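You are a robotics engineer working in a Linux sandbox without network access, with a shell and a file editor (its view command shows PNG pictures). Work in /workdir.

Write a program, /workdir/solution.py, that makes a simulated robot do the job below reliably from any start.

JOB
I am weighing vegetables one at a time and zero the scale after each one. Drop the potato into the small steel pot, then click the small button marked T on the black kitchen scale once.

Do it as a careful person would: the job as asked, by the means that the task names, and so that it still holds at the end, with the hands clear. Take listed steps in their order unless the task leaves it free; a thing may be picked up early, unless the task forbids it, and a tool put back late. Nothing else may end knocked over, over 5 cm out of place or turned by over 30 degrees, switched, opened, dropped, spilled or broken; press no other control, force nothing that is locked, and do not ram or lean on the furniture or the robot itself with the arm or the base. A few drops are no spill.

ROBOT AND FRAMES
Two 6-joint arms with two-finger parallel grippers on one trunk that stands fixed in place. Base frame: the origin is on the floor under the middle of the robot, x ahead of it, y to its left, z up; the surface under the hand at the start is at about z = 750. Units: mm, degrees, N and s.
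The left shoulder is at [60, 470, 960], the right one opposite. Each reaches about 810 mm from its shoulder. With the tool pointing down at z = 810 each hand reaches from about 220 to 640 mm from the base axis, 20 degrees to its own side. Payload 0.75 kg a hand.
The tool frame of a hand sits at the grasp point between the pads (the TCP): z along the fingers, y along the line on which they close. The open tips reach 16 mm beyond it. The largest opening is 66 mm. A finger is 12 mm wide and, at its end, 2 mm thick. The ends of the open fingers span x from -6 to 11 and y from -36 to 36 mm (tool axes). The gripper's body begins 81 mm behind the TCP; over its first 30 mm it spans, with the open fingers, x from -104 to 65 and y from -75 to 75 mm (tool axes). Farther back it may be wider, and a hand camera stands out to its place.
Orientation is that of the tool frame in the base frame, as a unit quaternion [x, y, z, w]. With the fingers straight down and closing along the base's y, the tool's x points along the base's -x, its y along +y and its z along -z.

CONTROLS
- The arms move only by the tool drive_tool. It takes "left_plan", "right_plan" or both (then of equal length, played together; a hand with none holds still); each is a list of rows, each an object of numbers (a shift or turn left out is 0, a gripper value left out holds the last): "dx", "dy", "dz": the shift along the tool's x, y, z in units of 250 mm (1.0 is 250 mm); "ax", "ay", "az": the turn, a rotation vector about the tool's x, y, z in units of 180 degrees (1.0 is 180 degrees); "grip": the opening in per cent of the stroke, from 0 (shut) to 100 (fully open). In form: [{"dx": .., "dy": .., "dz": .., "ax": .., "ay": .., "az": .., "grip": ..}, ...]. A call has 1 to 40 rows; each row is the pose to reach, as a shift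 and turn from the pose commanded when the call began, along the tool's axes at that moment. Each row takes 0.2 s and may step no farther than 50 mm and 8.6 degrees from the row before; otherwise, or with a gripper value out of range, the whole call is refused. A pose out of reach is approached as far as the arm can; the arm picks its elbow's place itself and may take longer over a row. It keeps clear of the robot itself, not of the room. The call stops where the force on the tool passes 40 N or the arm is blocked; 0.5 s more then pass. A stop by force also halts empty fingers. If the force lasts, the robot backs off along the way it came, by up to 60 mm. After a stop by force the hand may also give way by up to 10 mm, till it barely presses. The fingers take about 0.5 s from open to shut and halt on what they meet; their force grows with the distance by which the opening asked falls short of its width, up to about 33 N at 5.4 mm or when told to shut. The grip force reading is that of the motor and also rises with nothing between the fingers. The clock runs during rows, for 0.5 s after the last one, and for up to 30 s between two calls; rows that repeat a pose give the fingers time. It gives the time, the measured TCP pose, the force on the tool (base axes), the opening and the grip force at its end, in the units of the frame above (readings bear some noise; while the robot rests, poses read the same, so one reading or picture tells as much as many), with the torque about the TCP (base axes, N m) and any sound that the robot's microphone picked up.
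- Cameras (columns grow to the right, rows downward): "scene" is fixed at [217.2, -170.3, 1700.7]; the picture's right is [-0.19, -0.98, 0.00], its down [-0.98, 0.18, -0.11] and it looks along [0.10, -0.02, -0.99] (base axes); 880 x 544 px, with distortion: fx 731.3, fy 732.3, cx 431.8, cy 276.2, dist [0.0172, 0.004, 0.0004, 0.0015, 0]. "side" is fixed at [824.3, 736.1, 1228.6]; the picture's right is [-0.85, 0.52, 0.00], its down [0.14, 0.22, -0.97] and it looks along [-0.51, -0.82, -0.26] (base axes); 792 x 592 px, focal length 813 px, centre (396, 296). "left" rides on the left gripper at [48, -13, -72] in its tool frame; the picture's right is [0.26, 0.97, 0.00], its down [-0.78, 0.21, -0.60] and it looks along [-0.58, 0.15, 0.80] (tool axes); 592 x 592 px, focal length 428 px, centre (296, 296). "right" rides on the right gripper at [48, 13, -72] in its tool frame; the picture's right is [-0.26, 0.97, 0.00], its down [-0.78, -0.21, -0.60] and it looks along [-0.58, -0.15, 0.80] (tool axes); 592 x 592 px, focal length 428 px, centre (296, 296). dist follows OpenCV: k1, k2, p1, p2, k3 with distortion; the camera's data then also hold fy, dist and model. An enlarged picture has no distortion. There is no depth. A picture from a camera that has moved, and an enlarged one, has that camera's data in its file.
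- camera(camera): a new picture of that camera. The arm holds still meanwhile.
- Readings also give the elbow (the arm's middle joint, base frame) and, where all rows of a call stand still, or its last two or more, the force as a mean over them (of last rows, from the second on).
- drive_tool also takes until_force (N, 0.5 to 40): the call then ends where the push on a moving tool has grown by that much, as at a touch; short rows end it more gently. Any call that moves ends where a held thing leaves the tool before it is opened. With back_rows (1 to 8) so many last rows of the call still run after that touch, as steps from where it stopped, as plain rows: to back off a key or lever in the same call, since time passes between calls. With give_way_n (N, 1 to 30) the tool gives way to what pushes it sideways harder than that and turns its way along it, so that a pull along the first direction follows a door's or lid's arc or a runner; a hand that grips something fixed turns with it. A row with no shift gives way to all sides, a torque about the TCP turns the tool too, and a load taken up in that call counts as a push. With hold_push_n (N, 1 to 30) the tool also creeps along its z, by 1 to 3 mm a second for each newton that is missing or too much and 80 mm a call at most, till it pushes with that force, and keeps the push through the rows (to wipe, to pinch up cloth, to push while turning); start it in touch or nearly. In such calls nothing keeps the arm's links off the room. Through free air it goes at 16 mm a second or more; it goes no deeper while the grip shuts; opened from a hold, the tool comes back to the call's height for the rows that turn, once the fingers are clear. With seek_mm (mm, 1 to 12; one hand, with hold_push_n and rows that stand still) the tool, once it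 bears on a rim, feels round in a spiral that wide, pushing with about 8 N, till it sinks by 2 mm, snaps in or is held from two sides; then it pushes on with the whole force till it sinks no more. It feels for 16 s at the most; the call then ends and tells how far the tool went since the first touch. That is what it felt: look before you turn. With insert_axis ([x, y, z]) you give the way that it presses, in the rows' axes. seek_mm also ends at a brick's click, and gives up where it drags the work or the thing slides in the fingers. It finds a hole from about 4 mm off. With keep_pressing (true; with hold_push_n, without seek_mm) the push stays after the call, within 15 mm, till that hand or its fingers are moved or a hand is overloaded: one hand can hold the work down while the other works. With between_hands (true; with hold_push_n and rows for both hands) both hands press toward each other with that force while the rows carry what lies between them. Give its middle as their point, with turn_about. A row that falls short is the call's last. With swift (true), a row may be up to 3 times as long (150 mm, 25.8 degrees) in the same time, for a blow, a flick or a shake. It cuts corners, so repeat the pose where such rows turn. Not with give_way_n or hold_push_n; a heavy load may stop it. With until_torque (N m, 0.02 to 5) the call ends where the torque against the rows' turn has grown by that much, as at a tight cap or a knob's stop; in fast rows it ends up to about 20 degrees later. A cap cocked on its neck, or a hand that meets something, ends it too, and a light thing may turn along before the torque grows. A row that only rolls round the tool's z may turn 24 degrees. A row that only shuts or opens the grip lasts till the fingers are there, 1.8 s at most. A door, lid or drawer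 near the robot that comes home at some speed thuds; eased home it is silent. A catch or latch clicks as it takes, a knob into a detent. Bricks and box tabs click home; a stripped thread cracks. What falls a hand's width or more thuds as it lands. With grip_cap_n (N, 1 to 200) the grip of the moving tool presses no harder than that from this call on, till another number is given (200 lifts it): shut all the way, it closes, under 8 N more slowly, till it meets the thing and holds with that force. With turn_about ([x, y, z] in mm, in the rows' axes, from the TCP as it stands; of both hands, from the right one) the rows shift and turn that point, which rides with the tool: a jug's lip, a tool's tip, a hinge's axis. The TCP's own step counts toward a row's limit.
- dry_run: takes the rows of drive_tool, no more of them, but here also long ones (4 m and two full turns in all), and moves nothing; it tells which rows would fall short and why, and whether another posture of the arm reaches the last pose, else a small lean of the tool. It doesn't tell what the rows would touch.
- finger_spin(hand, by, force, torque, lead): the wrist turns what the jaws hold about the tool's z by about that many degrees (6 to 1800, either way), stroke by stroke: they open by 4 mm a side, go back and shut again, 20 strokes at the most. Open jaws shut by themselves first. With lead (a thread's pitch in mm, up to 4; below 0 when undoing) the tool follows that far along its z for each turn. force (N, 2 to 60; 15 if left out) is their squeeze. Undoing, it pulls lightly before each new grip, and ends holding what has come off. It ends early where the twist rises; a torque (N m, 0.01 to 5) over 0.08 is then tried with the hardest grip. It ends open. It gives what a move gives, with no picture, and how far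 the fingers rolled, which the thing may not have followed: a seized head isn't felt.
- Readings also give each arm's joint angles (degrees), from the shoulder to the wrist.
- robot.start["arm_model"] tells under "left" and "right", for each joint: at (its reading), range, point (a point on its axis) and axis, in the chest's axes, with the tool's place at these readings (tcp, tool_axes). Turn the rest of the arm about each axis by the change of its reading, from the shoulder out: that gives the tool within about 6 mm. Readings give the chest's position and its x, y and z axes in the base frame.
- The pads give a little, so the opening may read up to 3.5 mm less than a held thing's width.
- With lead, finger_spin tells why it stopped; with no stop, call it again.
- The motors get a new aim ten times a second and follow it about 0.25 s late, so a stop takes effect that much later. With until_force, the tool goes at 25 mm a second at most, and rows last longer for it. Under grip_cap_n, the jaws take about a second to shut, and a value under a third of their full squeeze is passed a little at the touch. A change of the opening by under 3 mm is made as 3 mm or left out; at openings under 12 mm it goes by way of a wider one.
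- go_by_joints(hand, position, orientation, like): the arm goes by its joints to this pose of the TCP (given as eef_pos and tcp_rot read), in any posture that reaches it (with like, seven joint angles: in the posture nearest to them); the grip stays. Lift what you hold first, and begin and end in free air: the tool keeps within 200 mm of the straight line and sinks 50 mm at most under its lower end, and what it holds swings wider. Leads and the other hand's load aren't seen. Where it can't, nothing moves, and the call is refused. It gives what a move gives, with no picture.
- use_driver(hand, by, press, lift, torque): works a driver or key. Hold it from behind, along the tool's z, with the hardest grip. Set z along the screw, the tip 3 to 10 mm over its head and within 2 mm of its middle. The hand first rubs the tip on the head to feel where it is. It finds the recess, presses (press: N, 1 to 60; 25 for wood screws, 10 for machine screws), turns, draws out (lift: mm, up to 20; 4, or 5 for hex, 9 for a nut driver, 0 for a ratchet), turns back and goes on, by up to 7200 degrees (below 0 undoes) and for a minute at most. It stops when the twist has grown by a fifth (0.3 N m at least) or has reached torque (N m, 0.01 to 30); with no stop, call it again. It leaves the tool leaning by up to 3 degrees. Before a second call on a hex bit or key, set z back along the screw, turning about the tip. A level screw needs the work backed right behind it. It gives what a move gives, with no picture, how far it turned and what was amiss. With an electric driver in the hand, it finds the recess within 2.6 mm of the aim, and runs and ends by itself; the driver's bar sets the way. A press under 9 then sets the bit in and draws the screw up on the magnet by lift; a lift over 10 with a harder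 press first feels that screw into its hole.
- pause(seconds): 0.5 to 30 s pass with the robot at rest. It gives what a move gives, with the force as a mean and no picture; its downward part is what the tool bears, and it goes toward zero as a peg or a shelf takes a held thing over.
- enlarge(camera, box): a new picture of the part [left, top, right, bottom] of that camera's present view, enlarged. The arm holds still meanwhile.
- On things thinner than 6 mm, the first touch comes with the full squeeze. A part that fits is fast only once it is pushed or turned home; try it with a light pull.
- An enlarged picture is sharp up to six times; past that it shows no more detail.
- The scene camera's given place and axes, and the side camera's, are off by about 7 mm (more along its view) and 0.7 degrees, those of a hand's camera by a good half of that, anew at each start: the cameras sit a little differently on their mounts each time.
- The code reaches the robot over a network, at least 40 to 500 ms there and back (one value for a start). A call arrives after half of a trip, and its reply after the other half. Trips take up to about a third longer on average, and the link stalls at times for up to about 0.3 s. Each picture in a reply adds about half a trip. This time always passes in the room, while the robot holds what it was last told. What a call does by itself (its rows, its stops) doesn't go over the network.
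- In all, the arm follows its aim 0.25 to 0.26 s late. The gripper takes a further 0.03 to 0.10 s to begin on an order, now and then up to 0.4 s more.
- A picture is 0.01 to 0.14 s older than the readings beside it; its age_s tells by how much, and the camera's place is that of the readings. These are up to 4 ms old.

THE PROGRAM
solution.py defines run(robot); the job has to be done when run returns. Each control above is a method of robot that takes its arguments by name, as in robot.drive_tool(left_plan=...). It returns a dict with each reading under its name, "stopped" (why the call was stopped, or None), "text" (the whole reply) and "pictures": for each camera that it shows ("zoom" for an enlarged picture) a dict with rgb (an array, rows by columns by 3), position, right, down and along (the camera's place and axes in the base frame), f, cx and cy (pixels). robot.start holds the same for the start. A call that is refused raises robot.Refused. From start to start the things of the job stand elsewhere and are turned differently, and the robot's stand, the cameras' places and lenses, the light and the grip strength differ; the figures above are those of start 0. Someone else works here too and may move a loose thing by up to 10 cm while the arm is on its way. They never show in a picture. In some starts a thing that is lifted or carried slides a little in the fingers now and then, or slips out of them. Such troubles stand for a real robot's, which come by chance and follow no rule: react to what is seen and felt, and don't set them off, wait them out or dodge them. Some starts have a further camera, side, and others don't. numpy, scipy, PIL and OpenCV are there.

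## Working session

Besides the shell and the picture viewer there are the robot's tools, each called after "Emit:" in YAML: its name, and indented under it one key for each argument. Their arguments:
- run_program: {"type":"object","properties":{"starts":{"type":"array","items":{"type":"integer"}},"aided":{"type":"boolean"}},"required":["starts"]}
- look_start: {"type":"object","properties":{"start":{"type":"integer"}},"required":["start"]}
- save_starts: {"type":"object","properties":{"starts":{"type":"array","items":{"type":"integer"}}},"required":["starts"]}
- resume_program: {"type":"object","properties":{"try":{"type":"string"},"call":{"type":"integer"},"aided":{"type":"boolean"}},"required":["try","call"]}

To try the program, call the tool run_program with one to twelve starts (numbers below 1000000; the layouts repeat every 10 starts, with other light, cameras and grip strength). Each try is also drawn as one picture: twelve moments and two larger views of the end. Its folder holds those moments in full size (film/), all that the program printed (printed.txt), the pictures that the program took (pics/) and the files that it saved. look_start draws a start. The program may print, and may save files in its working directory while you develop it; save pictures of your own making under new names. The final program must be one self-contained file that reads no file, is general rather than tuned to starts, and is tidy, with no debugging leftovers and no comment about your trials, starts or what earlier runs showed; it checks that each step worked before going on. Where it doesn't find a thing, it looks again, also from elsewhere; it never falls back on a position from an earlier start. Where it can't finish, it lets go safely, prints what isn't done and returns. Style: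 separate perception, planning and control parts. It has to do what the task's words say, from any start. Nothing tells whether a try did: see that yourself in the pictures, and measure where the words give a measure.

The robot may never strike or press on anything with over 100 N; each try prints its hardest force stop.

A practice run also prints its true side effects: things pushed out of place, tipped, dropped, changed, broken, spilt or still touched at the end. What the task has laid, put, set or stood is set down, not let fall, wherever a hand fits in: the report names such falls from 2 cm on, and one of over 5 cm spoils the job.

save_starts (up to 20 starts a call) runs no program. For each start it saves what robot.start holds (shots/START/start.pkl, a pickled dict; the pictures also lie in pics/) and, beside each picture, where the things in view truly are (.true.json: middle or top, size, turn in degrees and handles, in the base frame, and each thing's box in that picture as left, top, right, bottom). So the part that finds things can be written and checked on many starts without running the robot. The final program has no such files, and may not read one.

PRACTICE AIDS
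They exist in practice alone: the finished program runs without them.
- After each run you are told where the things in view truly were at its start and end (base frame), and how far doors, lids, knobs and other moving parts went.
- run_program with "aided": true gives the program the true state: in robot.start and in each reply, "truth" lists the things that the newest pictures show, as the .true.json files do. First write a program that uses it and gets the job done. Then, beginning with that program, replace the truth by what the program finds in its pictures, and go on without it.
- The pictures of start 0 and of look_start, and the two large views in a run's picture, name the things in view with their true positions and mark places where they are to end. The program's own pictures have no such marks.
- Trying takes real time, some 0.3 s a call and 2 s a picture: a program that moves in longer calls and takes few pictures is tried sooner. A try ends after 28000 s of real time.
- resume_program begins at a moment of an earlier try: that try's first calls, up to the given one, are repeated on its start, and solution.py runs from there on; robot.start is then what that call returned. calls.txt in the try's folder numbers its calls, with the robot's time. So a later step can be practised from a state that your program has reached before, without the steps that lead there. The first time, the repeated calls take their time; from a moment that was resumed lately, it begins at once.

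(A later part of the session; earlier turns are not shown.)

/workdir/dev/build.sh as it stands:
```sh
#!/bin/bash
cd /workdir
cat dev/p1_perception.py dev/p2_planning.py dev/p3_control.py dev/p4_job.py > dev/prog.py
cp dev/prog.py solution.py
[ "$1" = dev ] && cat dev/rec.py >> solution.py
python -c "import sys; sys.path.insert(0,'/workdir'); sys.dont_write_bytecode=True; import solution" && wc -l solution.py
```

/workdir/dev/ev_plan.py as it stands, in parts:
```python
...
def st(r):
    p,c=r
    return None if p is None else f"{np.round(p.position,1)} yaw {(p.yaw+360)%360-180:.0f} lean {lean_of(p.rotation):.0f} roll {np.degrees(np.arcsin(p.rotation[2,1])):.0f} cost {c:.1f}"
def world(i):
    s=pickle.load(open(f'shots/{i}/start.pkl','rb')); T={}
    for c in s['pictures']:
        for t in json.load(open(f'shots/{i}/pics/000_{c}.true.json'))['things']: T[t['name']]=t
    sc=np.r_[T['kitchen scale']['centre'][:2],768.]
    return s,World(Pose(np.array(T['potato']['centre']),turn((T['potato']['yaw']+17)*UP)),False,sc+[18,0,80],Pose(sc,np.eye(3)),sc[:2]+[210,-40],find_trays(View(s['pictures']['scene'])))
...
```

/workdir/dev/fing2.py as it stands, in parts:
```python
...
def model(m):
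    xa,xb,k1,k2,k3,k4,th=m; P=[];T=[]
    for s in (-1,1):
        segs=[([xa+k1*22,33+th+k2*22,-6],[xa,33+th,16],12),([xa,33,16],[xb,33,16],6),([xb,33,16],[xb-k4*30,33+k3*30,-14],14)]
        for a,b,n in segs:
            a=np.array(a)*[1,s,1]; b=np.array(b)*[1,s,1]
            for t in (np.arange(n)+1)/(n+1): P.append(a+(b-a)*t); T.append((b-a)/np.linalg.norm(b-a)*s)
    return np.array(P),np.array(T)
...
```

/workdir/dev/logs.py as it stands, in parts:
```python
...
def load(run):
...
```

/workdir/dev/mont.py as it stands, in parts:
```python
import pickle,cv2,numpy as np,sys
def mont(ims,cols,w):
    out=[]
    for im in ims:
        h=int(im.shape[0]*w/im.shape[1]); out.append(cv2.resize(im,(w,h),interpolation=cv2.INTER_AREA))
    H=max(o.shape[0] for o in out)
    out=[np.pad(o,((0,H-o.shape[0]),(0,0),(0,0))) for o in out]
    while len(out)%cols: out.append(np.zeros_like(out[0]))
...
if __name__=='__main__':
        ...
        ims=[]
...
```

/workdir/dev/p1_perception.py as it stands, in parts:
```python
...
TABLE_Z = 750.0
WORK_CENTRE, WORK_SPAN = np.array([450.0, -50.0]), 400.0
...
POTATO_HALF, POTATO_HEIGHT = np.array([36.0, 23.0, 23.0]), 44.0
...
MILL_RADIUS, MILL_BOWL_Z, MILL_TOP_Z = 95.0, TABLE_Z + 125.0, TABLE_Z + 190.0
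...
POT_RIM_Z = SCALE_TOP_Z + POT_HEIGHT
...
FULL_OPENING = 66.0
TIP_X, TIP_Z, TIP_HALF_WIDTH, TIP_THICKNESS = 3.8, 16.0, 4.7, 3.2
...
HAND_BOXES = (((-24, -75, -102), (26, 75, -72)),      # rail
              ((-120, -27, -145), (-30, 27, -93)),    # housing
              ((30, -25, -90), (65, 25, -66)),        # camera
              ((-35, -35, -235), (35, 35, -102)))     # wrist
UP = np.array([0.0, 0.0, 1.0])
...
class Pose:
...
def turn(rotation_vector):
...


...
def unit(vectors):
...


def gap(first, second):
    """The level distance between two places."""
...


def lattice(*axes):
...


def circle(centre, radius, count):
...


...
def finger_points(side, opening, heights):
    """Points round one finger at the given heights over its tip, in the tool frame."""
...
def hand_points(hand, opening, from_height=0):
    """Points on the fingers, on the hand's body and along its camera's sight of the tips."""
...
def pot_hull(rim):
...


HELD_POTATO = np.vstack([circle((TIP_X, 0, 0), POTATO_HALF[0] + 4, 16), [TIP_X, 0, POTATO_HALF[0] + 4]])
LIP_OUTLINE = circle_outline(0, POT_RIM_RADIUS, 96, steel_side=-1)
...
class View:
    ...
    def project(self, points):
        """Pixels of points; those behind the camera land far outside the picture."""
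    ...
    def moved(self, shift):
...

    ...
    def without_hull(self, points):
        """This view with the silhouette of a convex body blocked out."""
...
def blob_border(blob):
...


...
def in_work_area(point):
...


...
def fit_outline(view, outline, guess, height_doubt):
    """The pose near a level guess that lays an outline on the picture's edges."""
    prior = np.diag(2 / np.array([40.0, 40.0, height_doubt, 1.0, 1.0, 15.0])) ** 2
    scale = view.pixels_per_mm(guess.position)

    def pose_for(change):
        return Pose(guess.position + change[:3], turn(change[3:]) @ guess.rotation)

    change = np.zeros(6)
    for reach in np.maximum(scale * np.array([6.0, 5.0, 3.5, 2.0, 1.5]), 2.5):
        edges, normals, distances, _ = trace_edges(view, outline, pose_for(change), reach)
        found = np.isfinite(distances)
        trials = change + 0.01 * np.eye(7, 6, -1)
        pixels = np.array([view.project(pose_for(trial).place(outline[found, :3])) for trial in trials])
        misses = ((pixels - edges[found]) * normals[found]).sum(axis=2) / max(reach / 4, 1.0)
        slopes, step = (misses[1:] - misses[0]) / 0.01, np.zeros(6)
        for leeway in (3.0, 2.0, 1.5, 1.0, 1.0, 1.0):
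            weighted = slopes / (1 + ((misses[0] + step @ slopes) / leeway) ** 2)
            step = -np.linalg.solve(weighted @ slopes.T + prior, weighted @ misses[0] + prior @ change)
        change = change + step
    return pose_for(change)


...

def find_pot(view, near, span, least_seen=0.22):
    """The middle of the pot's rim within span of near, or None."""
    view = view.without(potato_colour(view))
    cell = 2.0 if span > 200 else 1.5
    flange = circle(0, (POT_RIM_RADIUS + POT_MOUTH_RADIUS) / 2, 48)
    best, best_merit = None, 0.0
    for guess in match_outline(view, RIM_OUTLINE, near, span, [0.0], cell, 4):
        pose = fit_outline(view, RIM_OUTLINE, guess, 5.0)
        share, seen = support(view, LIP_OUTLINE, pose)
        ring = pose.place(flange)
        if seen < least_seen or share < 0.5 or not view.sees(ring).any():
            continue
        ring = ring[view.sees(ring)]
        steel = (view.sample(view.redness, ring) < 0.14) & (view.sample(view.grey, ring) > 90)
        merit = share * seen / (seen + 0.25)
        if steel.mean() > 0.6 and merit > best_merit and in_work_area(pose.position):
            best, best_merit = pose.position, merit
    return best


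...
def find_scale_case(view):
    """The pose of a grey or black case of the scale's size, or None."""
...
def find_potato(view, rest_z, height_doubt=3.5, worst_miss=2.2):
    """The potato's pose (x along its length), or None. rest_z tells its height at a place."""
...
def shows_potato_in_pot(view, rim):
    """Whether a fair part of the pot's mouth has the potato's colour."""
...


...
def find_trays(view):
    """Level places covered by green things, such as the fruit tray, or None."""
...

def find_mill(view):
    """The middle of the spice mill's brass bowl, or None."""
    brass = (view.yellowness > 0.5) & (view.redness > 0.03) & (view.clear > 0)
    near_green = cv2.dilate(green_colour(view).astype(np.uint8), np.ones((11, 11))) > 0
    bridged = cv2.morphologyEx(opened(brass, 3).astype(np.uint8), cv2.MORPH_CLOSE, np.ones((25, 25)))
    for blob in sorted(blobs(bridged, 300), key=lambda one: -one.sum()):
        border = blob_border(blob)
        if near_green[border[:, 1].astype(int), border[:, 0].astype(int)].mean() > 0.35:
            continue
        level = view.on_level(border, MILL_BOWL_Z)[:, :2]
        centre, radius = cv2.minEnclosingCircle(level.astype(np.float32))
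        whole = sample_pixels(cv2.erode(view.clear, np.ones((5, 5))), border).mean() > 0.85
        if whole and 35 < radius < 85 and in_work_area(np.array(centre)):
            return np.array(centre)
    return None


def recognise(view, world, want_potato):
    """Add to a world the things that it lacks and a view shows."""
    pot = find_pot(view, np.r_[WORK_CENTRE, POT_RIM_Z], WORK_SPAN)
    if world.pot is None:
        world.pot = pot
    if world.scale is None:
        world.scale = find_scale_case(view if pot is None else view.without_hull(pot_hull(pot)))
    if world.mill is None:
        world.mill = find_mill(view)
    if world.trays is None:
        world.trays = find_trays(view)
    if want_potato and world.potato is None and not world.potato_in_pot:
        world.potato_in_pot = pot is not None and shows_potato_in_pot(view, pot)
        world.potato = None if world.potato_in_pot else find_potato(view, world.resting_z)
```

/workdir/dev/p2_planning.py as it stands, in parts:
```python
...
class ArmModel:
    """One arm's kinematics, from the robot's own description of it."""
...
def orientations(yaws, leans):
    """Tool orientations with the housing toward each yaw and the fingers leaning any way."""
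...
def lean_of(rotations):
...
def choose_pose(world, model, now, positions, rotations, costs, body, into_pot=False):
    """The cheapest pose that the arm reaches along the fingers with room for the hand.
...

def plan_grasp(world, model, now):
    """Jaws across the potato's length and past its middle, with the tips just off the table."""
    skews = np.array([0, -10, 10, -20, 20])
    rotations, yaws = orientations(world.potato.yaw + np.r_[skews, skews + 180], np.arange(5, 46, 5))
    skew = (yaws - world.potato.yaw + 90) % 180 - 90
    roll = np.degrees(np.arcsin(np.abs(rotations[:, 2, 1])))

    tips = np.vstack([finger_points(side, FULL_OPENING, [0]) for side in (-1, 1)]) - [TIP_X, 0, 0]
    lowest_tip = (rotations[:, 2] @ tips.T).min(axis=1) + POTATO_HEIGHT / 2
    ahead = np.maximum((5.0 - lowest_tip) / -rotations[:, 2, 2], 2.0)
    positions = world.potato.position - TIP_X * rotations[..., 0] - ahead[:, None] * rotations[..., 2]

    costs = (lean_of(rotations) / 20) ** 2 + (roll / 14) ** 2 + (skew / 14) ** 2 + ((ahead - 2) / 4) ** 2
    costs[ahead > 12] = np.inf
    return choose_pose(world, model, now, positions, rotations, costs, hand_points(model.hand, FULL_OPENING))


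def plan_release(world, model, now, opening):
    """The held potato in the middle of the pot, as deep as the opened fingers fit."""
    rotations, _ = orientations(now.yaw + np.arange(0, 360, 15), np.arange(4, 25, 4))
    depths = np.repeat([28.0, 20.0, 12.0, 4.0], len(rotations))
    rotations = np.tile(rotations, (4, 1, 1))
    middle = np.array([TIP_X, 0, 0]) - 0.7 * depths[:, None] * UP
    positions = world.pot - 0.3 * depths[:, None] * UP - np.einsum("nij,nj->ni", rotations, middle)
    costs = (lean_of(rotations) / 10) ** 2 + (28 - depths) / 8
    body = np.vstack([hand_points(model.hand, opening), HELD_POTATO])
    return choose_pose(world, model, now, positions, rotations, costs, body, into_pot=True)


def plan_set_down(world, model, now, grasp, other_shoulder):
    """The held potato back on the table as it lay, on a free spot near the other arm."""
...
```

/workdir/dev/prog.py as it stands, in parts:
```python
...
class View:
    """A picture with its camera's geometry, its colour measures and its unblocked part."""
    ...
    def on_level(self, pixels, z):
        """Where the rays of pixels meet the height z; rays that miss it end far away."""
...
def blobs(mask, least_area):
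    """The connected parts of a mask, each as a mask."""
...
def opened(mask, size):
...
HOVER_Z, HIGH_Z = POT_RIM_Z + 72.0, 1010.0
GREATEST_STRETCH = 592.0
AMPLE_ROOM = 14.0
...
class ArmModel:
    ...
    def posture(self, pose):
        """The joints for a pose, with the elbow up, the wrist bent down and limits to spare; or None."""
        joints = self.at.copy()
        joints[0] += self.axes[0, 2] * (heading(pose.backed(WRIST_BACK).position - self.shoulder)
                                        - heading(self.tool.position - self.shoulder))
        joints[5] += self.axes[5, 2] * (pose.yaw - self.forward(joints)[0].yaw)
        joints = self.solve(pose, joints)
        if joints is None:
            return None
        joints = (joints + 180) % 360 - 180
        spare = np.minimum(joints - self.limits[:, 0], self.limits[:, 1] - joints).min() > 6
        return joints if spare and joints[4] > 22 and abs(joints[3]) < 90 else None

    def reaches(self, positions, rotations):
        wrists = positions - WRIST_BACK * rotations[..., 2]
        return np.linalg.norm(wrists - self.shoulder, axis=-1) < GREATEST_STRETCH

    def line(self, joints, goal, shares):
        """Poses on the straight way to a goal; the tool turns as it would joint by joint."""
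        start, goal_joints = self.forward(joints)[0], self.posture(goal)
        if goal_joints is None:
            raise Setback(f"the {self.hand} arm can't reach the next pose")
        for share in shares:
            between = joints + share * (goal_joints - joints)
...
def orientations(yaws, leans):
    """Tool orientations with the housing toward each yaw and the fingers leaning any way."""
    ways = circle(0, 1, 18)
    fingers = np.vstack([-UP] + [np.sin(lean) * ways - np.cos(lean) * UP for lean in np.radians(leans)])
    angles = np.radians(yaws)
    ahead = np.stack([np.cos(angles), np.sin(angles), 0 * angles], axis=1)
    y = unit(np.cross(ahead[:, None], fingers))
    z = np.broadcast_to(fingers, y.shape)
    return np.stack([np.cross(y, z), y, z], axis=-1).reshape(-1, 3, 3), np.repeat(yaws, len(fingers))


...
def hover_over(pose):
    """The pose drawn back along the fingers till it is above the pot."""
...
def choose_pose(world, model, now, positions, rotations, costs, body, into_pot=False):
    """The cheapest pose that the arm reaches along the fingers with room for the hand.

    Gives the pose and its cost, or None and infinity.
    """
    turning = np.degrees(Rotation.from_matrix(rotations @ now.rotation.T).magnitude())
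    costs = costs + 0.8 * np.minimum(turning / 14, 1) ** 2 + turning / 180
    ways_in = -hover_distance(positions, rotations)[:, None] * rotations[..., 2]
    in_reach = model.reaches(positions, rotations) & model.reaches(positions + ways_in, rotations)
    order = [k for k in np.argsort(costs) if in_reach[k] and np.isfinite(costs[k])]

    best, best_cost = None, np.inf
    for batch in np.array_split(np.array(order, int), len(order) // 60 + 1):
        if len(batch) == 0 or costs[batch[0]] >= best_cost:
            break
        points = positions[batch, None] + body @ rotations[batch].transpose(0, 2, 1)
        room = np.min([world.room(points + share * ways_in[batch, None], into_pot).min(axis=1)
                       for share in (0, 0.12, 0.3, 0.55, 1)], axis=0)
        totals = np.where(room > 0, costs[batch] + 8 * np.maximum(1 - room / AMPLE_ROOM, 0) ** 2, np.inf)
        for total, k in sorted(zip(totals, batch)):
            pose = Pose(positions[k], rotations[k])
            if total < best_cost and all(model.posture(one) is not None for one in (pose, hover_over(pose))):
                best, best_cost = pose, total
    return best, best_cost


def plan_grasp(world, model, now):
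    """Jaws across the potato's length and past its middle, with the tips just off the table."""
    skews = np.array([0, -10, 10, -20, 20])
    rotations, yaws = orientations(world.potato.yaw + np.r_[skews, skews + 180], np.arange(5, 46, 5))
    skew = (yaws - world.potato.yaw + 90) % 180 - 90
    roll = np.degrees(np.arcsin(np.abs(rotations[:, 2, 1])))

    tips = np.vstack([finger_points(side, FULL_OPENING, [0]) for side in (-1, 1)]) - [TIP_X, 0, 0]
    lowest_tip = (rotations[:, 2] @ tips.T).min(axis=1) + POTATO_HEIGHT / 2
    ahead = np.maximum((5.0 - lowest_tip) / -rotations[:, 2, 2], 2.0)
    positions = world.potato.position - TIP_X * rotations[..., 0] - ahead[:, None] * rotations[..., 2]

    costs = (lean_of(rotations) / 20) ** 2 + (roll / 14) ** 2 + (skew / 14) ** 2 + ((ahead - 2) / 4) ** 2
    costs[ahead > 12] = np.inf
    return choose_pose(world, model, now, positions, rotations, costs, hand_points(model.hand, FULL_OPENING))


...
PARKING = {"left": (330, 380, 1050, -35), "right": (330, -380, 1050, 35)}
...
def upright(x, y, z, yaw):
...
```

```bash
cd /workdir; cat > dev/t.py <<'E'
import sys, pickle, numpy as np, cv2
sys.path.insert(0,'/workdir/dev'); sys.dont_write_bytecode=True
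from prog import *
from mont import mont
ims=[]
def add(pic):
    v=View(pic); im=np.ascontiguousarray(pic['rgb']).copy()
    brass = opened((v.yellowness > 0.5) & (v.redness > 0.03),3)
    im[cv2.morphologyEx(brass.astype(np.uint8),cv2.MORPH_GRADIENT,np.ones((3,3)))>0]=(255,0,255)
    ims.append(im)
log=pickle.load(open('runs/006_start20/rec.pkl','rb'))
for k in (3,5,7): add(list(log[k][2]['pictures'].values())[0])
log=pickle.load(open('runs/006_start25/rec.pkl','rb'))
for k in (3,5): add(list(log[k][2]['pictures'].values())[0])
for i in (0,3,4,6,16,19,7): add(pickle.load(open(f'shots/{i}/start.pkl','rb'))['pictures']['scene'])
cv2.imwrite('/workdir/dev/v.png',mont(ims,4,480)[...,::-1])
E
python dev/t.py
```

```text
(no output)
```

View /workdir/dev/v.png

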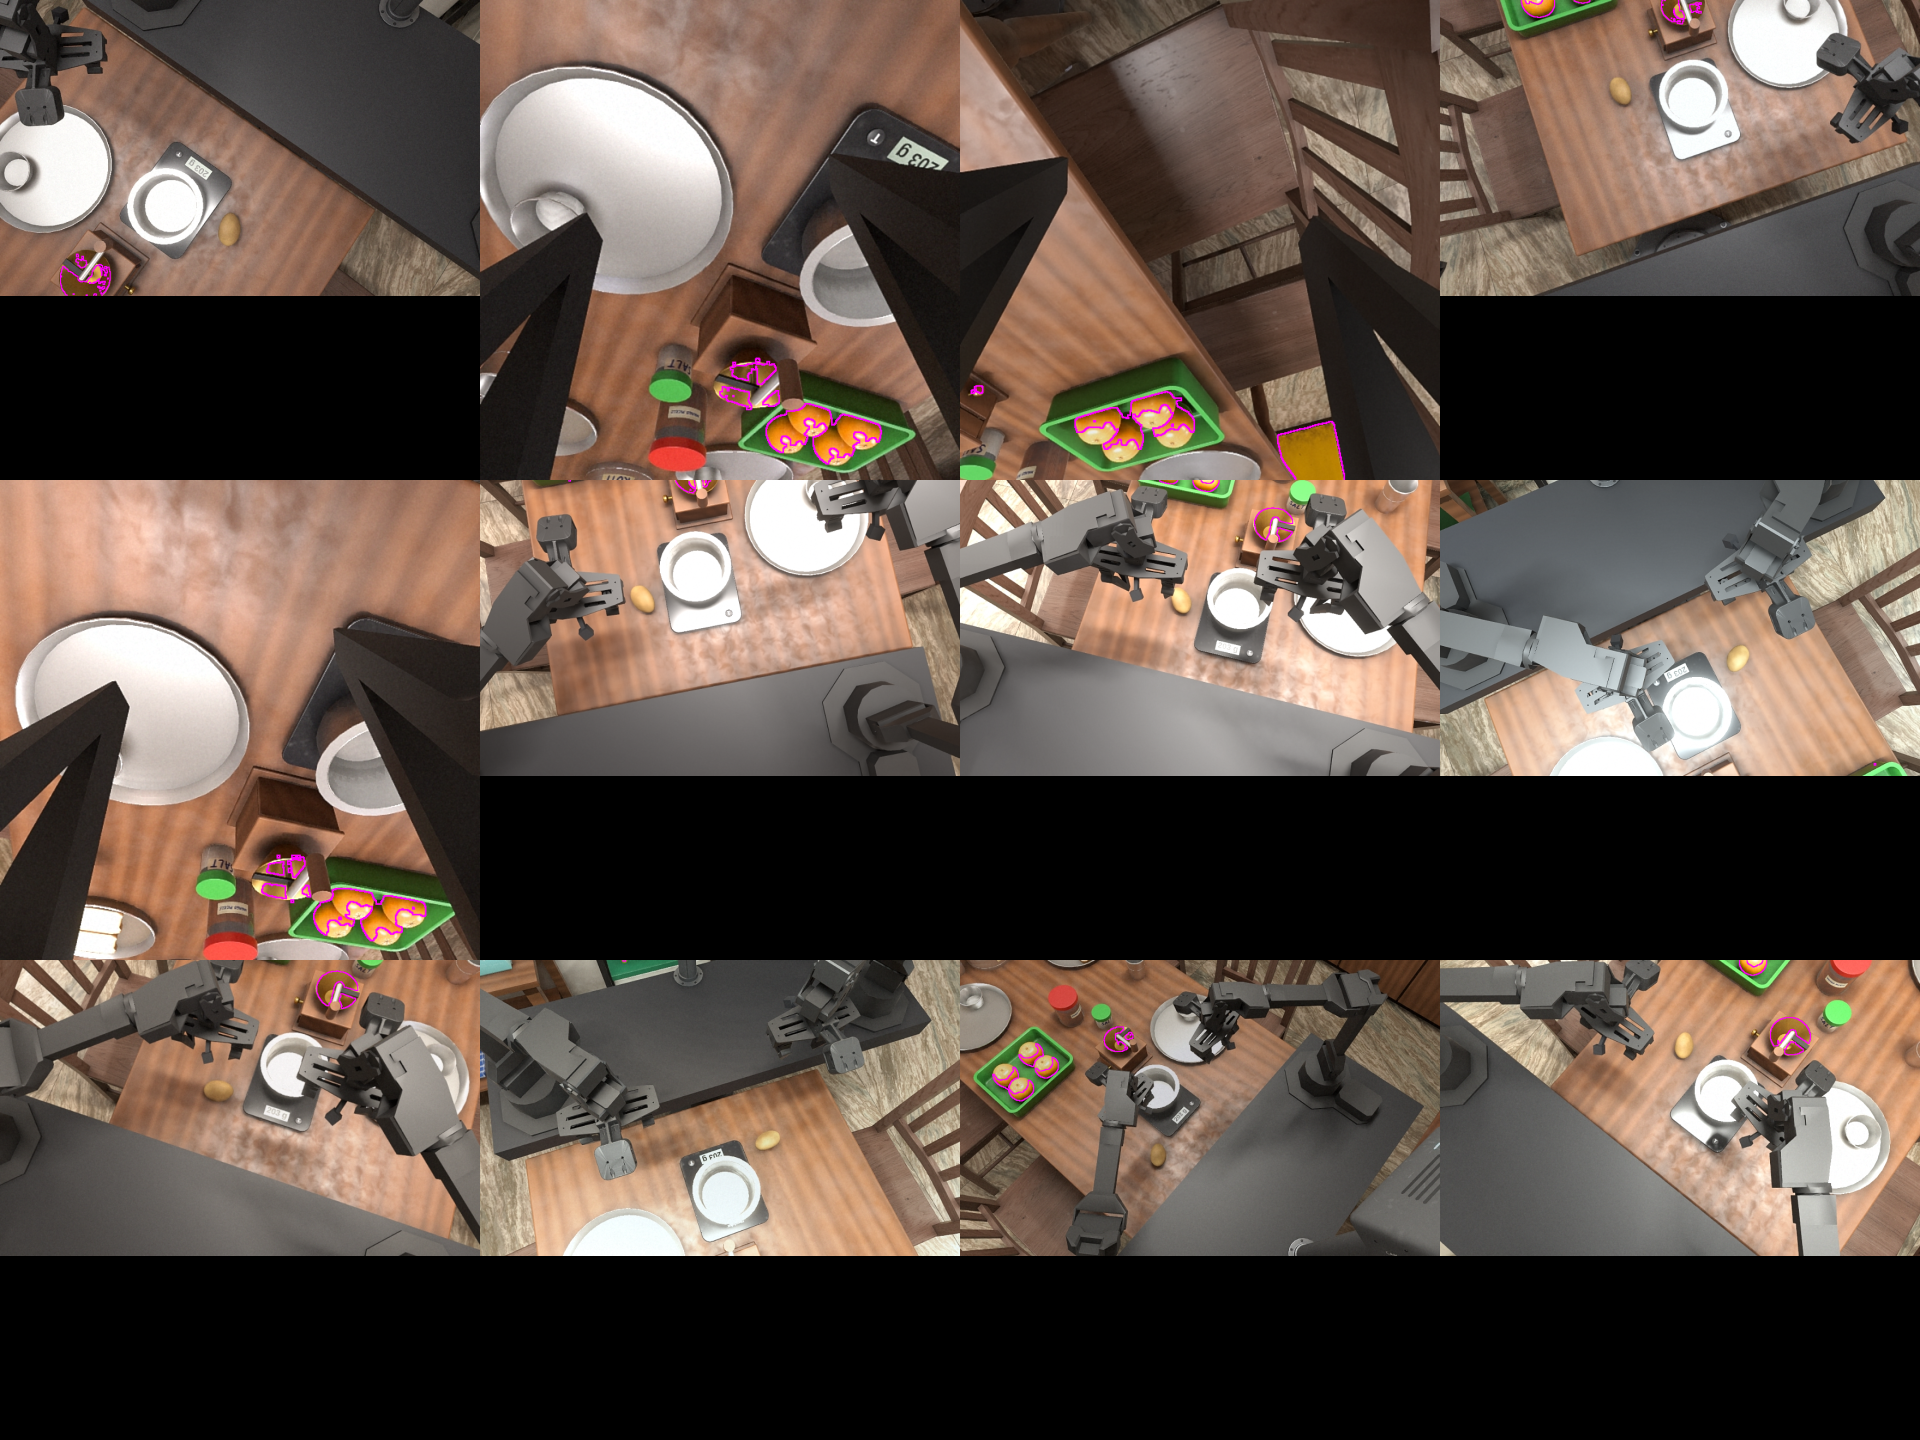

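```bash
cd /workdir; cat > dev/t.py <<'E'
import sys, pickle, numpy as np, cv2, glob
sys.path.insert(0,'/workdir/dev'); sys.dont_write_bytecode=True
from prog import *
np.set_printoptions(precision=2,suppress=True,linewidth=200)
def add(name,pic):
    v=View(pic)
    brass = opened((v.yellowness > 0.5) & (v.redness > 0.03),3)
    wood=np.median(v.redness[(v.redness>0.15)&(np.abs(v.yellowness)<0.1)&(v.grey>60)])
    out=[]
    for b in blobs(brass,120):
        r,c=np.nonzero(b); p=v.on_level([c.mean(),r.mean()],860)[0]
        out.append(f"{p[:2].round()} n{b.sum()} r{np.percentile(v.redness[b],[20,50,80])} y{np.median(v.yellowness[b]):.2f} g{np.median(v.grey[b]):.0f}")
    print(name,'wood %.2f'%wood); [print('    ',o) for o in out]
log=pickle.load(open('runs/006_start20/rec.pkl','rb'))
for k in (3,5,7): add(k,list(log[k][2]['pictures'].values())[0])
log=pickle.load(open('runs/006_start25/rec.pkl','rb'))
for k in (3,5): add(k,list(log[k][2]['pictures'].values())[0])
for i in (0,2,3,6,19,7,9,12): add(i,pickle.load(open(f'shots/{i}/start.pkl','rb'))['pictures']['scene'])
E
python dev/t.py; python - <<'E'
import json,glob
seen=set()
for f in sorted(glob.glob('/workdir/shots/[0-9]/pics/*.true.json')):
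    for t in json.load(open(f))['things']:
        if t['name'] not in seen: seen.add(t['name']); print(f.split('/')[3],{k:v for k,v in t.items() if k!='box'})
E
```

```text
3 wood 0.27
     [ 617. -231.] n210 r[0.37 0.39 0.41] y0.54 g68
     [ 643. -202.] n3436 r[0.32 0.38 0.43] y0.57 g63
5 wood 0.29
     [ 648. -218.] n823 r[0.3  0.33 0.38] y0.58 g77
     [ 713. -216.] n575 r[0.25 0.29 0.3 ] y0.55 g99
     [ 702. -166.] n232 r[0.18 0.24 0.29] y0.56 g126
     [761. -55.] n5079 r[0.38 0.49 0.54] y1.11 g125
7 wood 0.29
     [764. 116.] n3946 r[0.31 0.43 0.5 ] y1.07 g108
     [979. 353.] n4502 r[0.33 0.34 0.35] y2.15 g100
3 wood 0.24
     [794.  95.] n1385 r[0.32 0.42 0.47] y1.25 g121
     [777.  -2.] n126 r[0.15 0.32 0.43] y1.27 g52
     [ 688. -186.] n1250 r[0.23 0.39 0.43] y0.56 g64
     [ 678. -234.] n209 r[0.35 0.36 0.38] y0.53 g75
5 wood 0.29
     [ 672. -173.] n289 r[0.27 0.33 0.39] y0.58 g105
     [ 687. -196.] n263 r[0.31 0.32 0.35] y0.56 g88
     [ 743. -174.] n401 r[0.26 0.29 0.3 ] y0.56 g119
     [751. -15.] n4189 r[0.34 0.45 0.52] y0.99 g133
0 wood 0.26
     [ 632. -184.] n588 r[0.29 0.47 0.49] y0.56 g80
2 wood 0.32
     [680. 138.] n1195 r[0.26 0.39 0.5 ] y1.12 g134
     [704.  40.] n1870 r[0.25 0.39 0.52] y0.99 g142
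     [ 598. -136.] n1647 r[0.34 0.37 0.41] y0.58 g93
     [ 567. -174.] n379 r[0.37 0.41 0.44] y0.57 g73
3 wood 0.27
     [651. 119.] n173 r[0.24 0.39 0.46] y1.59 g86
     [661.  25.] n695 r[0.19 0.32 0.46] y1.20 g140
     [ 598. -151.] n2006 r[0.27 0.31 0.37] y0.57 g120
     [ 567. -190.] n423 r[0.33 0.38 0.39] y0.56 g95
6 wood 0.29
     [ 663. -133.] n2386 r[0.31 0.35 0.4 ] y0.58 g92
     [ 633. -171.] n492 r[0.36 0.4  0.42] y0.58 g74
19 wood 0.28
     [ 632. -138.] n1114 r[0.28 0.32 0.38] y0.58 g75
     [ 605. -180.] n124 r[0.29 0.32 0.35] y0.54 g75
     [788.  72.] n601 r[0.28 0.41 0.53] y0.90 g110
     [714.  71.] n665 r[0.27 0.4  0.5 ] y1.11 g105
     [750. 174.] n1351 r[0.27 0.37 0.46] y1.00 g109
7 wood 0.27
     [753.  43.] n860 r[0.23 0.35 0.45] y1.24 g139
     [ 671. -130.] n2296 r[0.29 0.33 0.39] y0.59 g102
     [ 637. -167.] n544 r[0.31 0.37 0.4 ] y0.56 g83
9 wood 0.28
     [698.  42.] n782 r[0.24 0.36 0.47] y1.19 g128
     [ 639. -128.] n2272 r[0.27 0.31 0.38] y0.59 g113
     [ 606. -166.] n577 r[0.32 0.36 0.39] y0.57 g89
12 wood 0.29
     [725.  54.] n488 r[0.17 0.31 0.44] y0.79 g155
     [721. 136.] n265 r[0.18 0.29 0.39] y0.84 g159
     [652.  55.] n667 r[0.19 0.32 0.48] y1.10 g144
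     [651. 135.] n266 r[0.2  0.34 0.45] y1.09 g144
     [ 592. -131.] n1548 r[0.28 0.31 0.37] y0.59 g128
     [ 564. -173.] n248 r[0.3  0.35 0.39] y0.56 g113
0 {'name': 'potato', 'centre': [404.0, -23.0, 772.0], 'size': [72.0, 52.0, 44.0], 'yaw': -170.0, 'tilt': 0, 'foot_top_z': [750.0, 794.0]}
0 {'name': 'small steel pot', 'centre': [438.0, -160.0, 808.0], 'size': [130.0, 130.0, 80.0], 'yaw': -90.0, 'tilt': 0, 'foot_top_z': [768.0, 848.0]}
0 {'name': 'kitchen scale tare button', 'centre': [334.0, -215.0, 769.0], 'handles': [[334.0, -215.0, 771.0]], 'moves': 'slides', 'axis': [0.0, 0.0, -1.0], 'now': -0.0, 'shut_open': [0.0, 2.0]}
0 {'name': 'spice mill crank', 'centre': [566.0, -200.0, 909.0], 'handles': [[555.0, -200.0, 918.0]], 'moves': 'turns', 'axis': [0.0, 0.0, 1.0], 'pivot': [630.0, -200.0, 890.0], 'now': 0.0, 'shut_open': [0.0, 360.0]}
0 {'name': 'kitchen scale', 'centre': [420.0, -160.0, 759.0], 'size': [170.0, 220.0, 18.0], 'yaw': -90.0, 'tilt': 0, 'foot_top_z': [750.0, 768.0]}
0 {'name': 'steel plate', 'centre': [530.0, -440.0, 762.0], 'size': [290.0, 276.0, 23.0], 'yaw': 102.0, 'tilt': 0, 'foot_top_z': [750.0, 773.0]}
0 {'name': 'steel bowl', 'centre': [580.0, -490.0, 773.0], 'size': [86.0, 86.0, 39.0], 'yaw': 157.0, 'tilt': 0, 'foot_top_z': [754.0, 793.0]}
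0 {'name': 'spice mill drawer', 'centre': [630.0, -178.0, 774.0], 'handles': [[630.0, -119.0, 780.0]], 'moves': 'slides', 'axis': [0.0, 1.0, 0.0], 'now': 0.0, 'shut_open': [0.0, 70.0]}
0 {'name': 'box spice mill', 'centre': [630.0, -200.0, 816.0], 'size': [140.0, 140.0, 132.0], 'yaw': 180.0, 'tilt': 0, 'foot_top_z': [750.0, 882.0]}
2 {'name': 'jar lid', 'centre': [740.0, -210.0, 811.0], 'size': [67.0, 67.0, 16.0], 'yaw': -99.0, 'tilt': 0, 'foot_top_z': [803.0, 819.0]}
```

```bash
cd /workdir; python - <<'E'
p='dev/p1_perception.py'; s=open(p).read()
a=s.index('def find_mill(')
s=s[:a]+'''def find_mill(view):
    """The middle of the spice mill's brass bowl, or None."""
    oranges = cv2.dilate(opened(view.yellowness > 0.78, 3).astype(np.uint8), np.ones((11, 11))) > 0
    brass = opened((view.yellowness > 0.47) & (view.redness > 0.15) & (view.clear > 0) & ~oranges, 3)
    bridged = cv2.morphologyEx(brass.astype(np.uint8), cv2.MORPH_CLOSE, np.ones((21, 21)))
    for blob in sorted(blobs(bridged, 300), key=lambda one: -one.sum()):
        level = view.on_level(blob_border(blob), MILL_BOWL_Z)[:, :2]
        centre, radius = cv2.minEnclosingCircle(level.astype(np.float32))
        if 33 < radius < 85 and in_work_area(np.array(centre)):
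            return np.array(centre)
    return None


def find_pot_from_afar(view, near, span):
    """Like find_pot, with the rim at its height on the scale, which a far camera can't measure."""
    pot = find_pot(view, np.r_[near[:2], POT_RIM_Z], span)
    return None if pot is None else view.on_level(view.project(pot), POT_RIM_Z)[0]


def recognise(view, world, want_potato):
    """Add to a world the things that it lacks and a view shows; the pot ties the views together."""
    pot = find_pot_from_afar(view, WORK_CENTRE, WORK_SPAN)
    if world.pot is None:
        world.pot = pot
    elif pot is not None and gap(pot, world.pot) < 60:
        view, pot = view.moved(world.pot - pot), world.pot
    if world.scale is None:
        world.scale = find_scale_case(view if pot is None else view.without_hull(pot_hull(pot)))
    if world.mill is None:
        world.mill = find_mill(view)
    if world.trays is None:
        world.trays = find_trays(view)
    if want_potato and world.potato is None and not world.potato_in_pot:
        world.potato_in_pot = pot is not None and shows_potato_in_pot(view, pot)
        world.potato = None if world.potato_in_pot else find_potato(view, world.resting_z)
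'''
s=s.replace("prior = np.diag(2 / np.array([40.0, 40.0, height_doubt, 1.0, 1.0, 15.0])) ** 2","prior = np.diag(2 / np.array([40.0, 40.0, height_doubt, 1.5, 1.5, 15.0])) ** 2")
s=s.replace("if seen < least_seen or share < 0.5 or","if seen < 0.2 or share < 0.6 or").replace("def find_pot(view, near, span, least_seen=0.22):","def find_pot(view, near, span):")
open(p,'w').write(s)

p='dev/p2_planning.py'; s=open(p).read()
s=s.replace("GREATEST_STRETCH = 592.0","GREATEST_STRETCH = 596.0")
s=s.replace('''        joints = (joints + 180) % 360 - 180
        spare = np.minimum(joints - self.limits[:, 0], self.limits[:, 1] - joints).min() > 6
        return joints if spare and joints[4] > 22 and abs(joints[3]) < 90 else None
''','''        joints = (joints + 180) % 360 - 180
        return joints if self.spare(joints) > 2.5 and joints[4] > 15 and abs(joints[3]) < 90 else None

    def spare(self, joints):
        """How far the joints keep off their limits."""
        return np.minimum(joints - self.limits[:, 0], self.limits[:, 1] - joints).min()

    def strain(self, pose):
        """A cost that grows as a pose nears the end of the arm's range; infinite beyond it."""
        joints = self.posture(pose)
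        if joints is None:
            return np.inf
        return (max(8 - self.spare(joints), 0) / 2.5) ** 2 + (max(28 - joints[4], 0) / 6) ** 2
''')
s=s.replace('''    in_reach = model.reaches(positions, rotations) & model.reaches(positions + ways_in, rotations)
    order = [k for k in np.argsort(costs) if in_reach[k] and np.isfinite(costs[k])]
''','''    in_reach = model.reaches(positions, rotations) & model.reaches(positions + ways_in, rotations)
    table_room = positions[:, 2] + (rotations[:, 2] @ HAND_CORNERS.T).min(axis=1) - TABLE_Z - 16
    order = [k for k in np.argsort(costs) if in_reach[k] and table_room[k] > 0 and np.isfinite(costs[k])]
''')
s=s.replace('''                       for share in (0, 0.12, 0.3, 0.55, 1)], axis=0)
''','''                       for share in (0, 0.12, 0.3, 0.55, 1)] + [table_room[batch]], axis=0)
''')
s=s.replace('''            pose = Pose(positions[k], rotations[k])
            if total < best_cost and all(model.posture(one) is not None for one in (pose, hover_over(pose))):
                best, best_cost = pose, total
''','''            if total >= best_cost:
                break
            pose = Pose(positions[k], rotations[k])
            total += max(model.strain(pose), model.strain(hover_over(pose)))
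            if total < best_cost:
                best, best_cost = pose, total
''')
s=s.replace("skews = np.array([0, -10, 10, -20, 20])","skews = np.arange(-30, 31, 10)").replace("np.r_[skews, skews + 180], np.arange(5, 46, 5))","np.r_[skews, skews + 180], np.arange(5, 51, 5))")
s=s.replace("ways = circle(0, 1, 18)","ways = circle(0, 1, 24)")
open(p,'w').write(s)

p='dev/p1_perception.py'; s=open(p).read()
s=s.replace('''HELD_POTATO = np''','''HAND_CORNERS = np.vstack([lattice(*zip(low, high)).reshape(-1, 3) for low, high in HAND_BOXES])
HELD_POTATO = np''')
open(p,'w').write(s)
E
dev/build.sh dev; python dev/ev_scene.py $(seq 0 19) | sed 's/array//g;s/np.float64//g' | sed 's/scale.*mill/ mill/'; python dev/ev_plan.py | grep grasp
cat > dev/t.py <<'E'
import sys, pickle, numpy as np, cv2, glob
sys.path.insert(0,'/workdir/dev'); sys.dont_write_bytecode=True
from prog import *
for r in (20,25):
  log=pickle.load(open(f'runs/006_start{r}/rec.pkl','rb'))
  for k,(n,kw,rep) in enumerate(log[:32]):
    if n=='camera': print(r,k,kw,find_mill(View(list(rep['pictures'].values())[0])))
E
python dev/t.py
```

```text
1392 solution.py
0 pot (([12.1, -9.9,  8.5]), ([10., 10.]))  mill [-2.1 -3.9] t 0.1 0.5
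1 pot (([-23.8,  23.6,  -3.5]), ([10. ,  7.2]))  mill [-30.2  23.4] t 0.1 0.5
2 pot (([-2.1,  0. , -0.6]), ([10., 10.]))  mill [-0.9  2.6] t 0.1 0.5
3 pot (([ -2.6, -10.1,  -0.2]), ([10. ,  7.2]))  mill [ 3.1 -8. ] t 0.1 0.5
4 pot (([13.7,  3.6,  3. ]), ([8.1, 7.7]))  mill None t 0.1 0.6
5 pot (([-7.9,  5.9,  8.6]), ([ 8.4, 10. ]))  mill [-3.1  5.8] t 0.1 0.5
6 pot (([11.9,  6.9,  1.1]), ([10. ,  4.9]))  mill [14.5  7.3] t 0.1 0.5
7 pot (([16.9,  9.2,  3.8]), ([9.7, 6.6]))  mill [23.1  9. ] t 0.1 0.5
8 pot (([-7.1, 18.7, -8.1]), ([10., 10.]))  mill [-11.8  19.1] t 0.1 0.5
9 pot (([-11.8,   8.6,  -1.1]), ([9.7, 7.6]))  mill [-12.4  10. ] t 0.1 0.5
10 pot (([-11. ,  -1.2,  -0.9]), ([10. ,  6.7]))  mill [-12.2  -1.4] t 0.1 0.5
11 pot (([8.1, 5.9, 3.7]), ([10. ,  5.8]))  mill [13.9  3.9] t 0.1 0.5
12 pot (([-5.8,  7.9, -2.4]), ([10., 10.]))  mill [-7.7  8.9] t 0.1 0.5
13 pot (([ -0.5, -15.5,  -0.4]), ([10. ,  6.8]))  mill [  0.7 -12.7] t 0.1 0.5
14 pot (([ 5. , -8. ,  6.8]), ([10., 10.]))  mill [ 12.  -11.7] t 0.1 0.5
15 pot (([ 1.5,  6.5, -2.1]), ([ 7., 10.]))  mill [5.2 9.2] t 0.1 0.5
16 pot (([-4.6, -7.4, -4.8]), ([ 8.4, 10. ]))  mill None t 0.1 0.6
17 pot (([-0.6,  5.2,  5.1]), ([ 7.6, 10. ]))  mill [2.7 6.4] t 0.1 0.6
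18 pot (([-3.3, -9.6, -1.5]), ([10., 10.]))  mill [-2.7 -8. ] t 0.1 0.5
19 pot (([-11.5,   8.2,  -0.3]), ([10. ,  4.9]))  mill [-9.   0.5] t 0.1 0.6
0 left grasp [407.  -19.6 773.3] yaw 45 lean 20 roll -5 cost 4.6 0.0s [48.5 60.5 48.  20.8 66.4 87.1]
0 right grasp [405.7 -20.2 779.6] yaw 29 lean 15 roll -13 cost 5.3 0.1s [ 57.7  56.   54.6 -16.   69.6  35.4]
1 left grasp [281.5  44.4 774. ] yaw 22 lean 0 roll 0 cost 1.1 0.0s [62.5 40.  86.5  0.1 53.6 84.4]
1 right grasp [281.2  45.  774. ] yaw 32 lean 0 roll 0 cost 0.6 0.0s [66.8 55.3 55.8  0.  68.9 34.7]
2 left grasp [467.8  37.7 774.6] yaw -75 lean 10 roll 3 cost 1.3 0.0s [ 45.8  55.6  55.7   2.8  59.1 -30.6]
2 right grasp [466.2  43.2 777.2] yaw 97 lean 20 roll -7 cost 13.4 0.1s [ 49.   66.4  35.3   9.9  60.6 -50.7]
3 left grasp [381.1  36.  773.7] yaw 41 lean 15 roll -5 cost 2.5 0.1s [48.3 47.8 72.5 17.2 56.2 80.5]
3 right grasp [379.5  36.  776.6] yaw 53 lean 10 roll -8 cost 9.7 0.3s [60.6 61.1 44.2 -9.3 70.  11. ]
4 left grasp [371.1  88.8 774. ] yaw -56 lean 0 roll -0 cost 1.0 0.0s [50.8 41.9 82.5 -0.  55.6 -5.3]
4 right grasp [365.8  93.3 779.9] yaw 126 lean 15 roll -14 cost 6.2 0.1s [ 61.6  64.3  37.9  -0.5  62.8 -63. ]
5 left grasp [566.3  -1.2 780.1] yaw 10 lean 40 roll -12 cost 10.2 0.1s [ 48.9  65.5  43.4 -32.9  41.1  72.5]
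5 right grasp None 0.0s None
6 left grasp [341.9  38.3 774. ] yaw -76 lean 0 roll -0 cost 1.1 0.0s [ 56.9  45.9  74.5  -0.   59.6 -19.2]
6 right grasp [340.1  45.5 774.3] yaw 104 lean 5 roll 0 cost 1.2 0.0s [ 60.3  59.1  48.4   3.7  69.1 -44.9]
7 left grasp [491.3  57.7 774.2] yaw 25 lean 5 roll -3 cost 1.3 0.0s [44.5 61.3 43.8 -2.6 70.5 70.4]
7 right grasp [485.6  57.  781. ] yaw 43 lean 35 roll -13 cost 15.5 0.1s [ 57.7  66.8  38.3 -29.7  51.6  32.6]
8 left grasp [435.8 -19.3 774.9] yaw 47 lean 15 roll -7 cost 4.9 0.1s [48.4 63.9 39.8 13.5 68.5 92.5]
8 right grasp [434.3 -20.9 780.3] yaw 13 lean 20 roll -13 cost 9.9 0.3s [ 56.9  60.5  46.6 -20.9  72.9  52.3]
9 left grasp [300.9  34.5 774. ] yaw -41 lean 0 roll -0 cost 0.7 0.0s [61.  42.9 80.7  0.  56.5 20. ]
9 right grasp [300.4  34.  774. ] yaw -51 lean 0 roll -0 cost 1.3 0.0s [ 64.5  54.9  56.7   0.   68.4 115.4]
20 3 {'camera': 'scene'} [ 630.72503662 -203.14865112]
20 5 {'camera': 'right'} [ 652.07263184 -223.54232788]
20 7 {'camera': 'left'} None
20 10 {'camera': 'right'} None
20 12 {'camera': 'right'} None
20 13 {'camera': 'scene'} [ 630.49249268 -203.31338501]
20 15 {'camera': 'right'} None
20 17 {'camera': 'right'} None
20 21 {'camera': 'right'} None
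20 24 {'camera': 'scene'} [ 630.03045654 -202.99876404]
20 26 {'camera': 'right'} [ 654.16223145 -221.58673096]
20 28 {'camera': 'left'} None
20 30 {'camera': 'right'} None
25 3 {'camera': 'scene'} [ 685.581604   -206.04905701]
25 5 {'camera': 'right'} [ 676.921875   -189.48120117]
25 6 {'camera': 'scene'} [ 689.23724365 -208.63168335]
25 8 {'camera': 'right'} [ 676.86724854 -186.67848206]
25 9 {'camera': 'scene'} [ 687.87811279 -207.50750732]
25 11 {'camera': 'right'} [ 680.53948975 -191.39277649]
25 12 {'camera': 'scene'} [ 687.60784912 -206.99493408]
25 14 {'camera': 'right'} [ 679.91967773 -191.61972046]
25 15 {'camera': 'scene'} [ 688.36334229 -207.68055725]
25 17 {'camera': 'right'} [ 676.49304199 -188.41619873]
25 18 {'camera': 'scene'} [ 688.36334229 -207.68055725]
25 20 {'camera': 'right'} [ 679.57855225 -188.88218689]
25 21 {'camera': 'scene'} [ 689.23724365 -208.63168335]
25 23 {'camera': 'right'} [ 682.3850708  -193.58459473]
25 24 {'camera': 'scene'} [ 689.2822876  -208.64772034]
25 26 {'camera': 'right'} [ 677.55267334 -191.60647583]
25 27 {'camera': 'scene'} [ 688.74932861 -208.45768738]
25 29 {'camera': 'right'} [ 677.94451904 -193.79812622]
25 30 {'camera': 'scene'} [ 689.23724365 -208.63168335]
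```

```bash
cd /workdir; python - <<'E'
p='dev/p2_planning.py'; s=open(p).read()
a=s.index('def plan_grasp('); b=s.index('def plan_release(')
s=s[:a]+'''def plan_grasp(world, model, now):
    """Jaws across the potato's length and past its middle, with the tips just off the table.

    If the arm falls short, the pose is drawn in toward the shoulder, at a high cost.
    """
    potato, skews = world.potato, np.arange(-30, 31, 10)
    rotations, yaws = orientations(potato.yaw + np.r_[skews, skews + 180], np.arange(5, 51, 5))
    skew = (yaws - potato.yaw + 90) % 180 - 90
    roll = np.degrees(np.arcsin(np.abs(rotations[:, 2, 1])))

    tips = np.vstack([finger_points(side, FULL_OPENING, [0]) for side in (-1, 1)]) - [TIP_X, 0, 0]
    lowest_tip = (rotations[:, 2] @ tips.T).min(axis=1) + POTATO_HEIGHT / 2
    ahead = np.maximum((5.0 - lowest_tip) / -rotations[:, 2, 2], 2.0)
    positions = potato.position - TIP_X * rotations[..., 0] - ahead[:, None] * rotations[..., 2]
    costs = (lean_of(rotations) / 20) ** 2 + (roll / 14) ** 2 + (skew / 14) ** 2 + ((ahead - 2) / 4) ** 2
    costs[ahead > 12] = np.inf

    body = hand_points(model.hand, FULL_OPENING)
    offsets = np.repeat([0.0, -6.0, 6.0, -11.0, 11.0], len(costs))
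    positions = np.tile(positions, (5, 1)) + offsets[:, None] * potato.rotation[:, 0]
    rotations, costs = np.tile(rotations, (5, 1, 1)), np.tile(costs, 5) + (offsets / 4) ** 2
    inward = unit((model.shoulder - potato.position) * [1, 1, 0])
    for shortfall in (0, 15, 30) if gap(model.shoulder, potato.position) > FAR_REACH else (0,):
        pose, cost = choose_pose(world, model, now, positions + shortfall * inward, rotations, costs, body)
        if pose is not None:
            return pose, cost + 2 * shortfall
    return None, np.inf


'''+s[b:]
s=s.replace("GREATEST_STRETCH = 596.0","GREATEST_STRETCH, FAR_REACH = 596.0, 660.0")
open(p,'w').write(s)
E
dev/build.sh dev; cat > dev/t.py <<'E'
import sys; sys.path.insert(0,'dev'); sys.dont_write_bytecode=True
from ev_plan import *
s,w=world(5); M={h:ArmModel(s,h) for h in PARKING}
for yaw in (10,55,100,145):
  for dx in (0,10,20,30,40,60,80):
    w.potato=Pose(np.array([568.+dx,-3,772]),turn(yaw*UP))
    t=time.time(); print(yaw,dx,[st(plan_grasp(w,M[h],upright(*PARKING[h]))) for h in M],'%.1f'%(time.time()-t))
E
python dev/t.py
```

```text
1404 solution.py
10 0 ['[566.3  -1.2 780.1] yaw 10 lean 40 roll -12 cost 10.2', '[561.2  -3.1 779.2] yaw 37 lean 35 roll -10 cost 20.5'] 0.3
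10 10 ['[578.4  -2.2 777.8] yaw -13 lean 40 roll -8 cost 11.1', '[575.6  -2.3 780.1] yaw 40 lean 40 roll -12 cost 21.1'] 0.2
10 20 ['[588.4  -2.2 777.8] yaw -13 lean 40 roll -8 cost 13.6', '[579.7  -3.4 780.1] yaw 40 lean 40 roll -12 cost 23.8'] 0.2
10 30 ['[597.5  -1.6 778.3] yaw -11 lean 45 roll -10 cost 14.8', None] 0.5
10 40 ['[601.6  -2.7 778.3] yaw -11 lean 45 roll -10 cost 18.6', None] 0.4
10 60 ['[610.    6.9 778.3] yaw -11 lean 45 roll -10 cost 48.5', None] 0.3
10 80 ['[618.2  16.1 778.3] yaw -11 lean 45 roll -10 cost 78.4', None] 0.3
55 0 ['[565.4   0.5 782.2] yaw -107 lean 40 roll 16 cost 18.8', '[565.6  -2.  781. ] yaw 43 lean 35 roll -13 cost 22.0'] 0.3
55 10 ['[564.3  10.6 782.2] yaw -107 lean 40 roll 16 cost 46.3', None] 1.1
55 20 ['[574.2  10.5 782.2] yaw -107 lean 40 roll 16 cost 49.5', None] 0.9
55 30 ['[572.8  20.3 782.2] yaw -107 lean 40 roll 16 cost 76.7', None] 0.8
55 40 ['[584.4  26.  777.8] yaw 73 lean 40 roll -16 cost 83.2', None] 0.6
55 60 [None, None] 0.3
55 80 [None, None] 0.2
100 0 ['[567.2  -3.4 777.8] yaw -77 lean 40 roll 8 cost 6.5', '[542.9 -28.  782.4] yaw -79 lean 20 roll 20 cost 78.6'] 0.6
100 10 ['[577.2  -3.4 777.8] yaw -77 lean 40 roll 8 cost 8.1', None] 0.5
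100 20 ['[586.6  -2.5 778.3] yaw -79 lean 45 roll 10 cost 10.0', None] 0.4
100 30 ['[595.6   3.4 778.3] yaw -79 lean 45 roll 10 cost 13.5', None] 0.3
100 40 ['[604.2  -1.1 781. ] yaw -73 lean 45 roll 15 cost 16.2', None] 0.2
100 60 ['[612.7   8.5 781. ] yaw -73 lean 45 roll 15 cost 45.8', None] 0.2
100 80 ['[620.9  17.7 781. ] yaw -73 lean 45 roll 15 cost 75.8', None] 0.2
145 0 ['[569.2  -4.2 776. ] yaw -38 lean 40 roll 4 cost 5.2', '[534.7 -21.5 782.7] yaw -66 lean 20 roll 20 cost 89.3'] 0.4
145 10 ['[578.6  -2.4 777.8] yaw -28 lean 40 roll -8 cost 6.1', None] 0.3
145 20 ['[588.6  -2.4 777.8] yaw -28 lean 40 roll -8 cost 7.8', None] 0.2
145 30 ['[593.7   1.1 777.8] yaw -28 lean 40 roll -8 cost 10.7', None] 0.3
145 40 ['[607.9  -1.6 778.3] yaw -26 lean 45 roll -10 cost 12.6', None] 0.2
145 60 ['[616.8   2.4 782. ] yaw -63 lean 50 roll 17 cost 25.4', None] 0.2
145 80 ['[620.6  18.3 776.1] yaw -45 lean 45 roll 0 cost 73.2', None] 0.4
```

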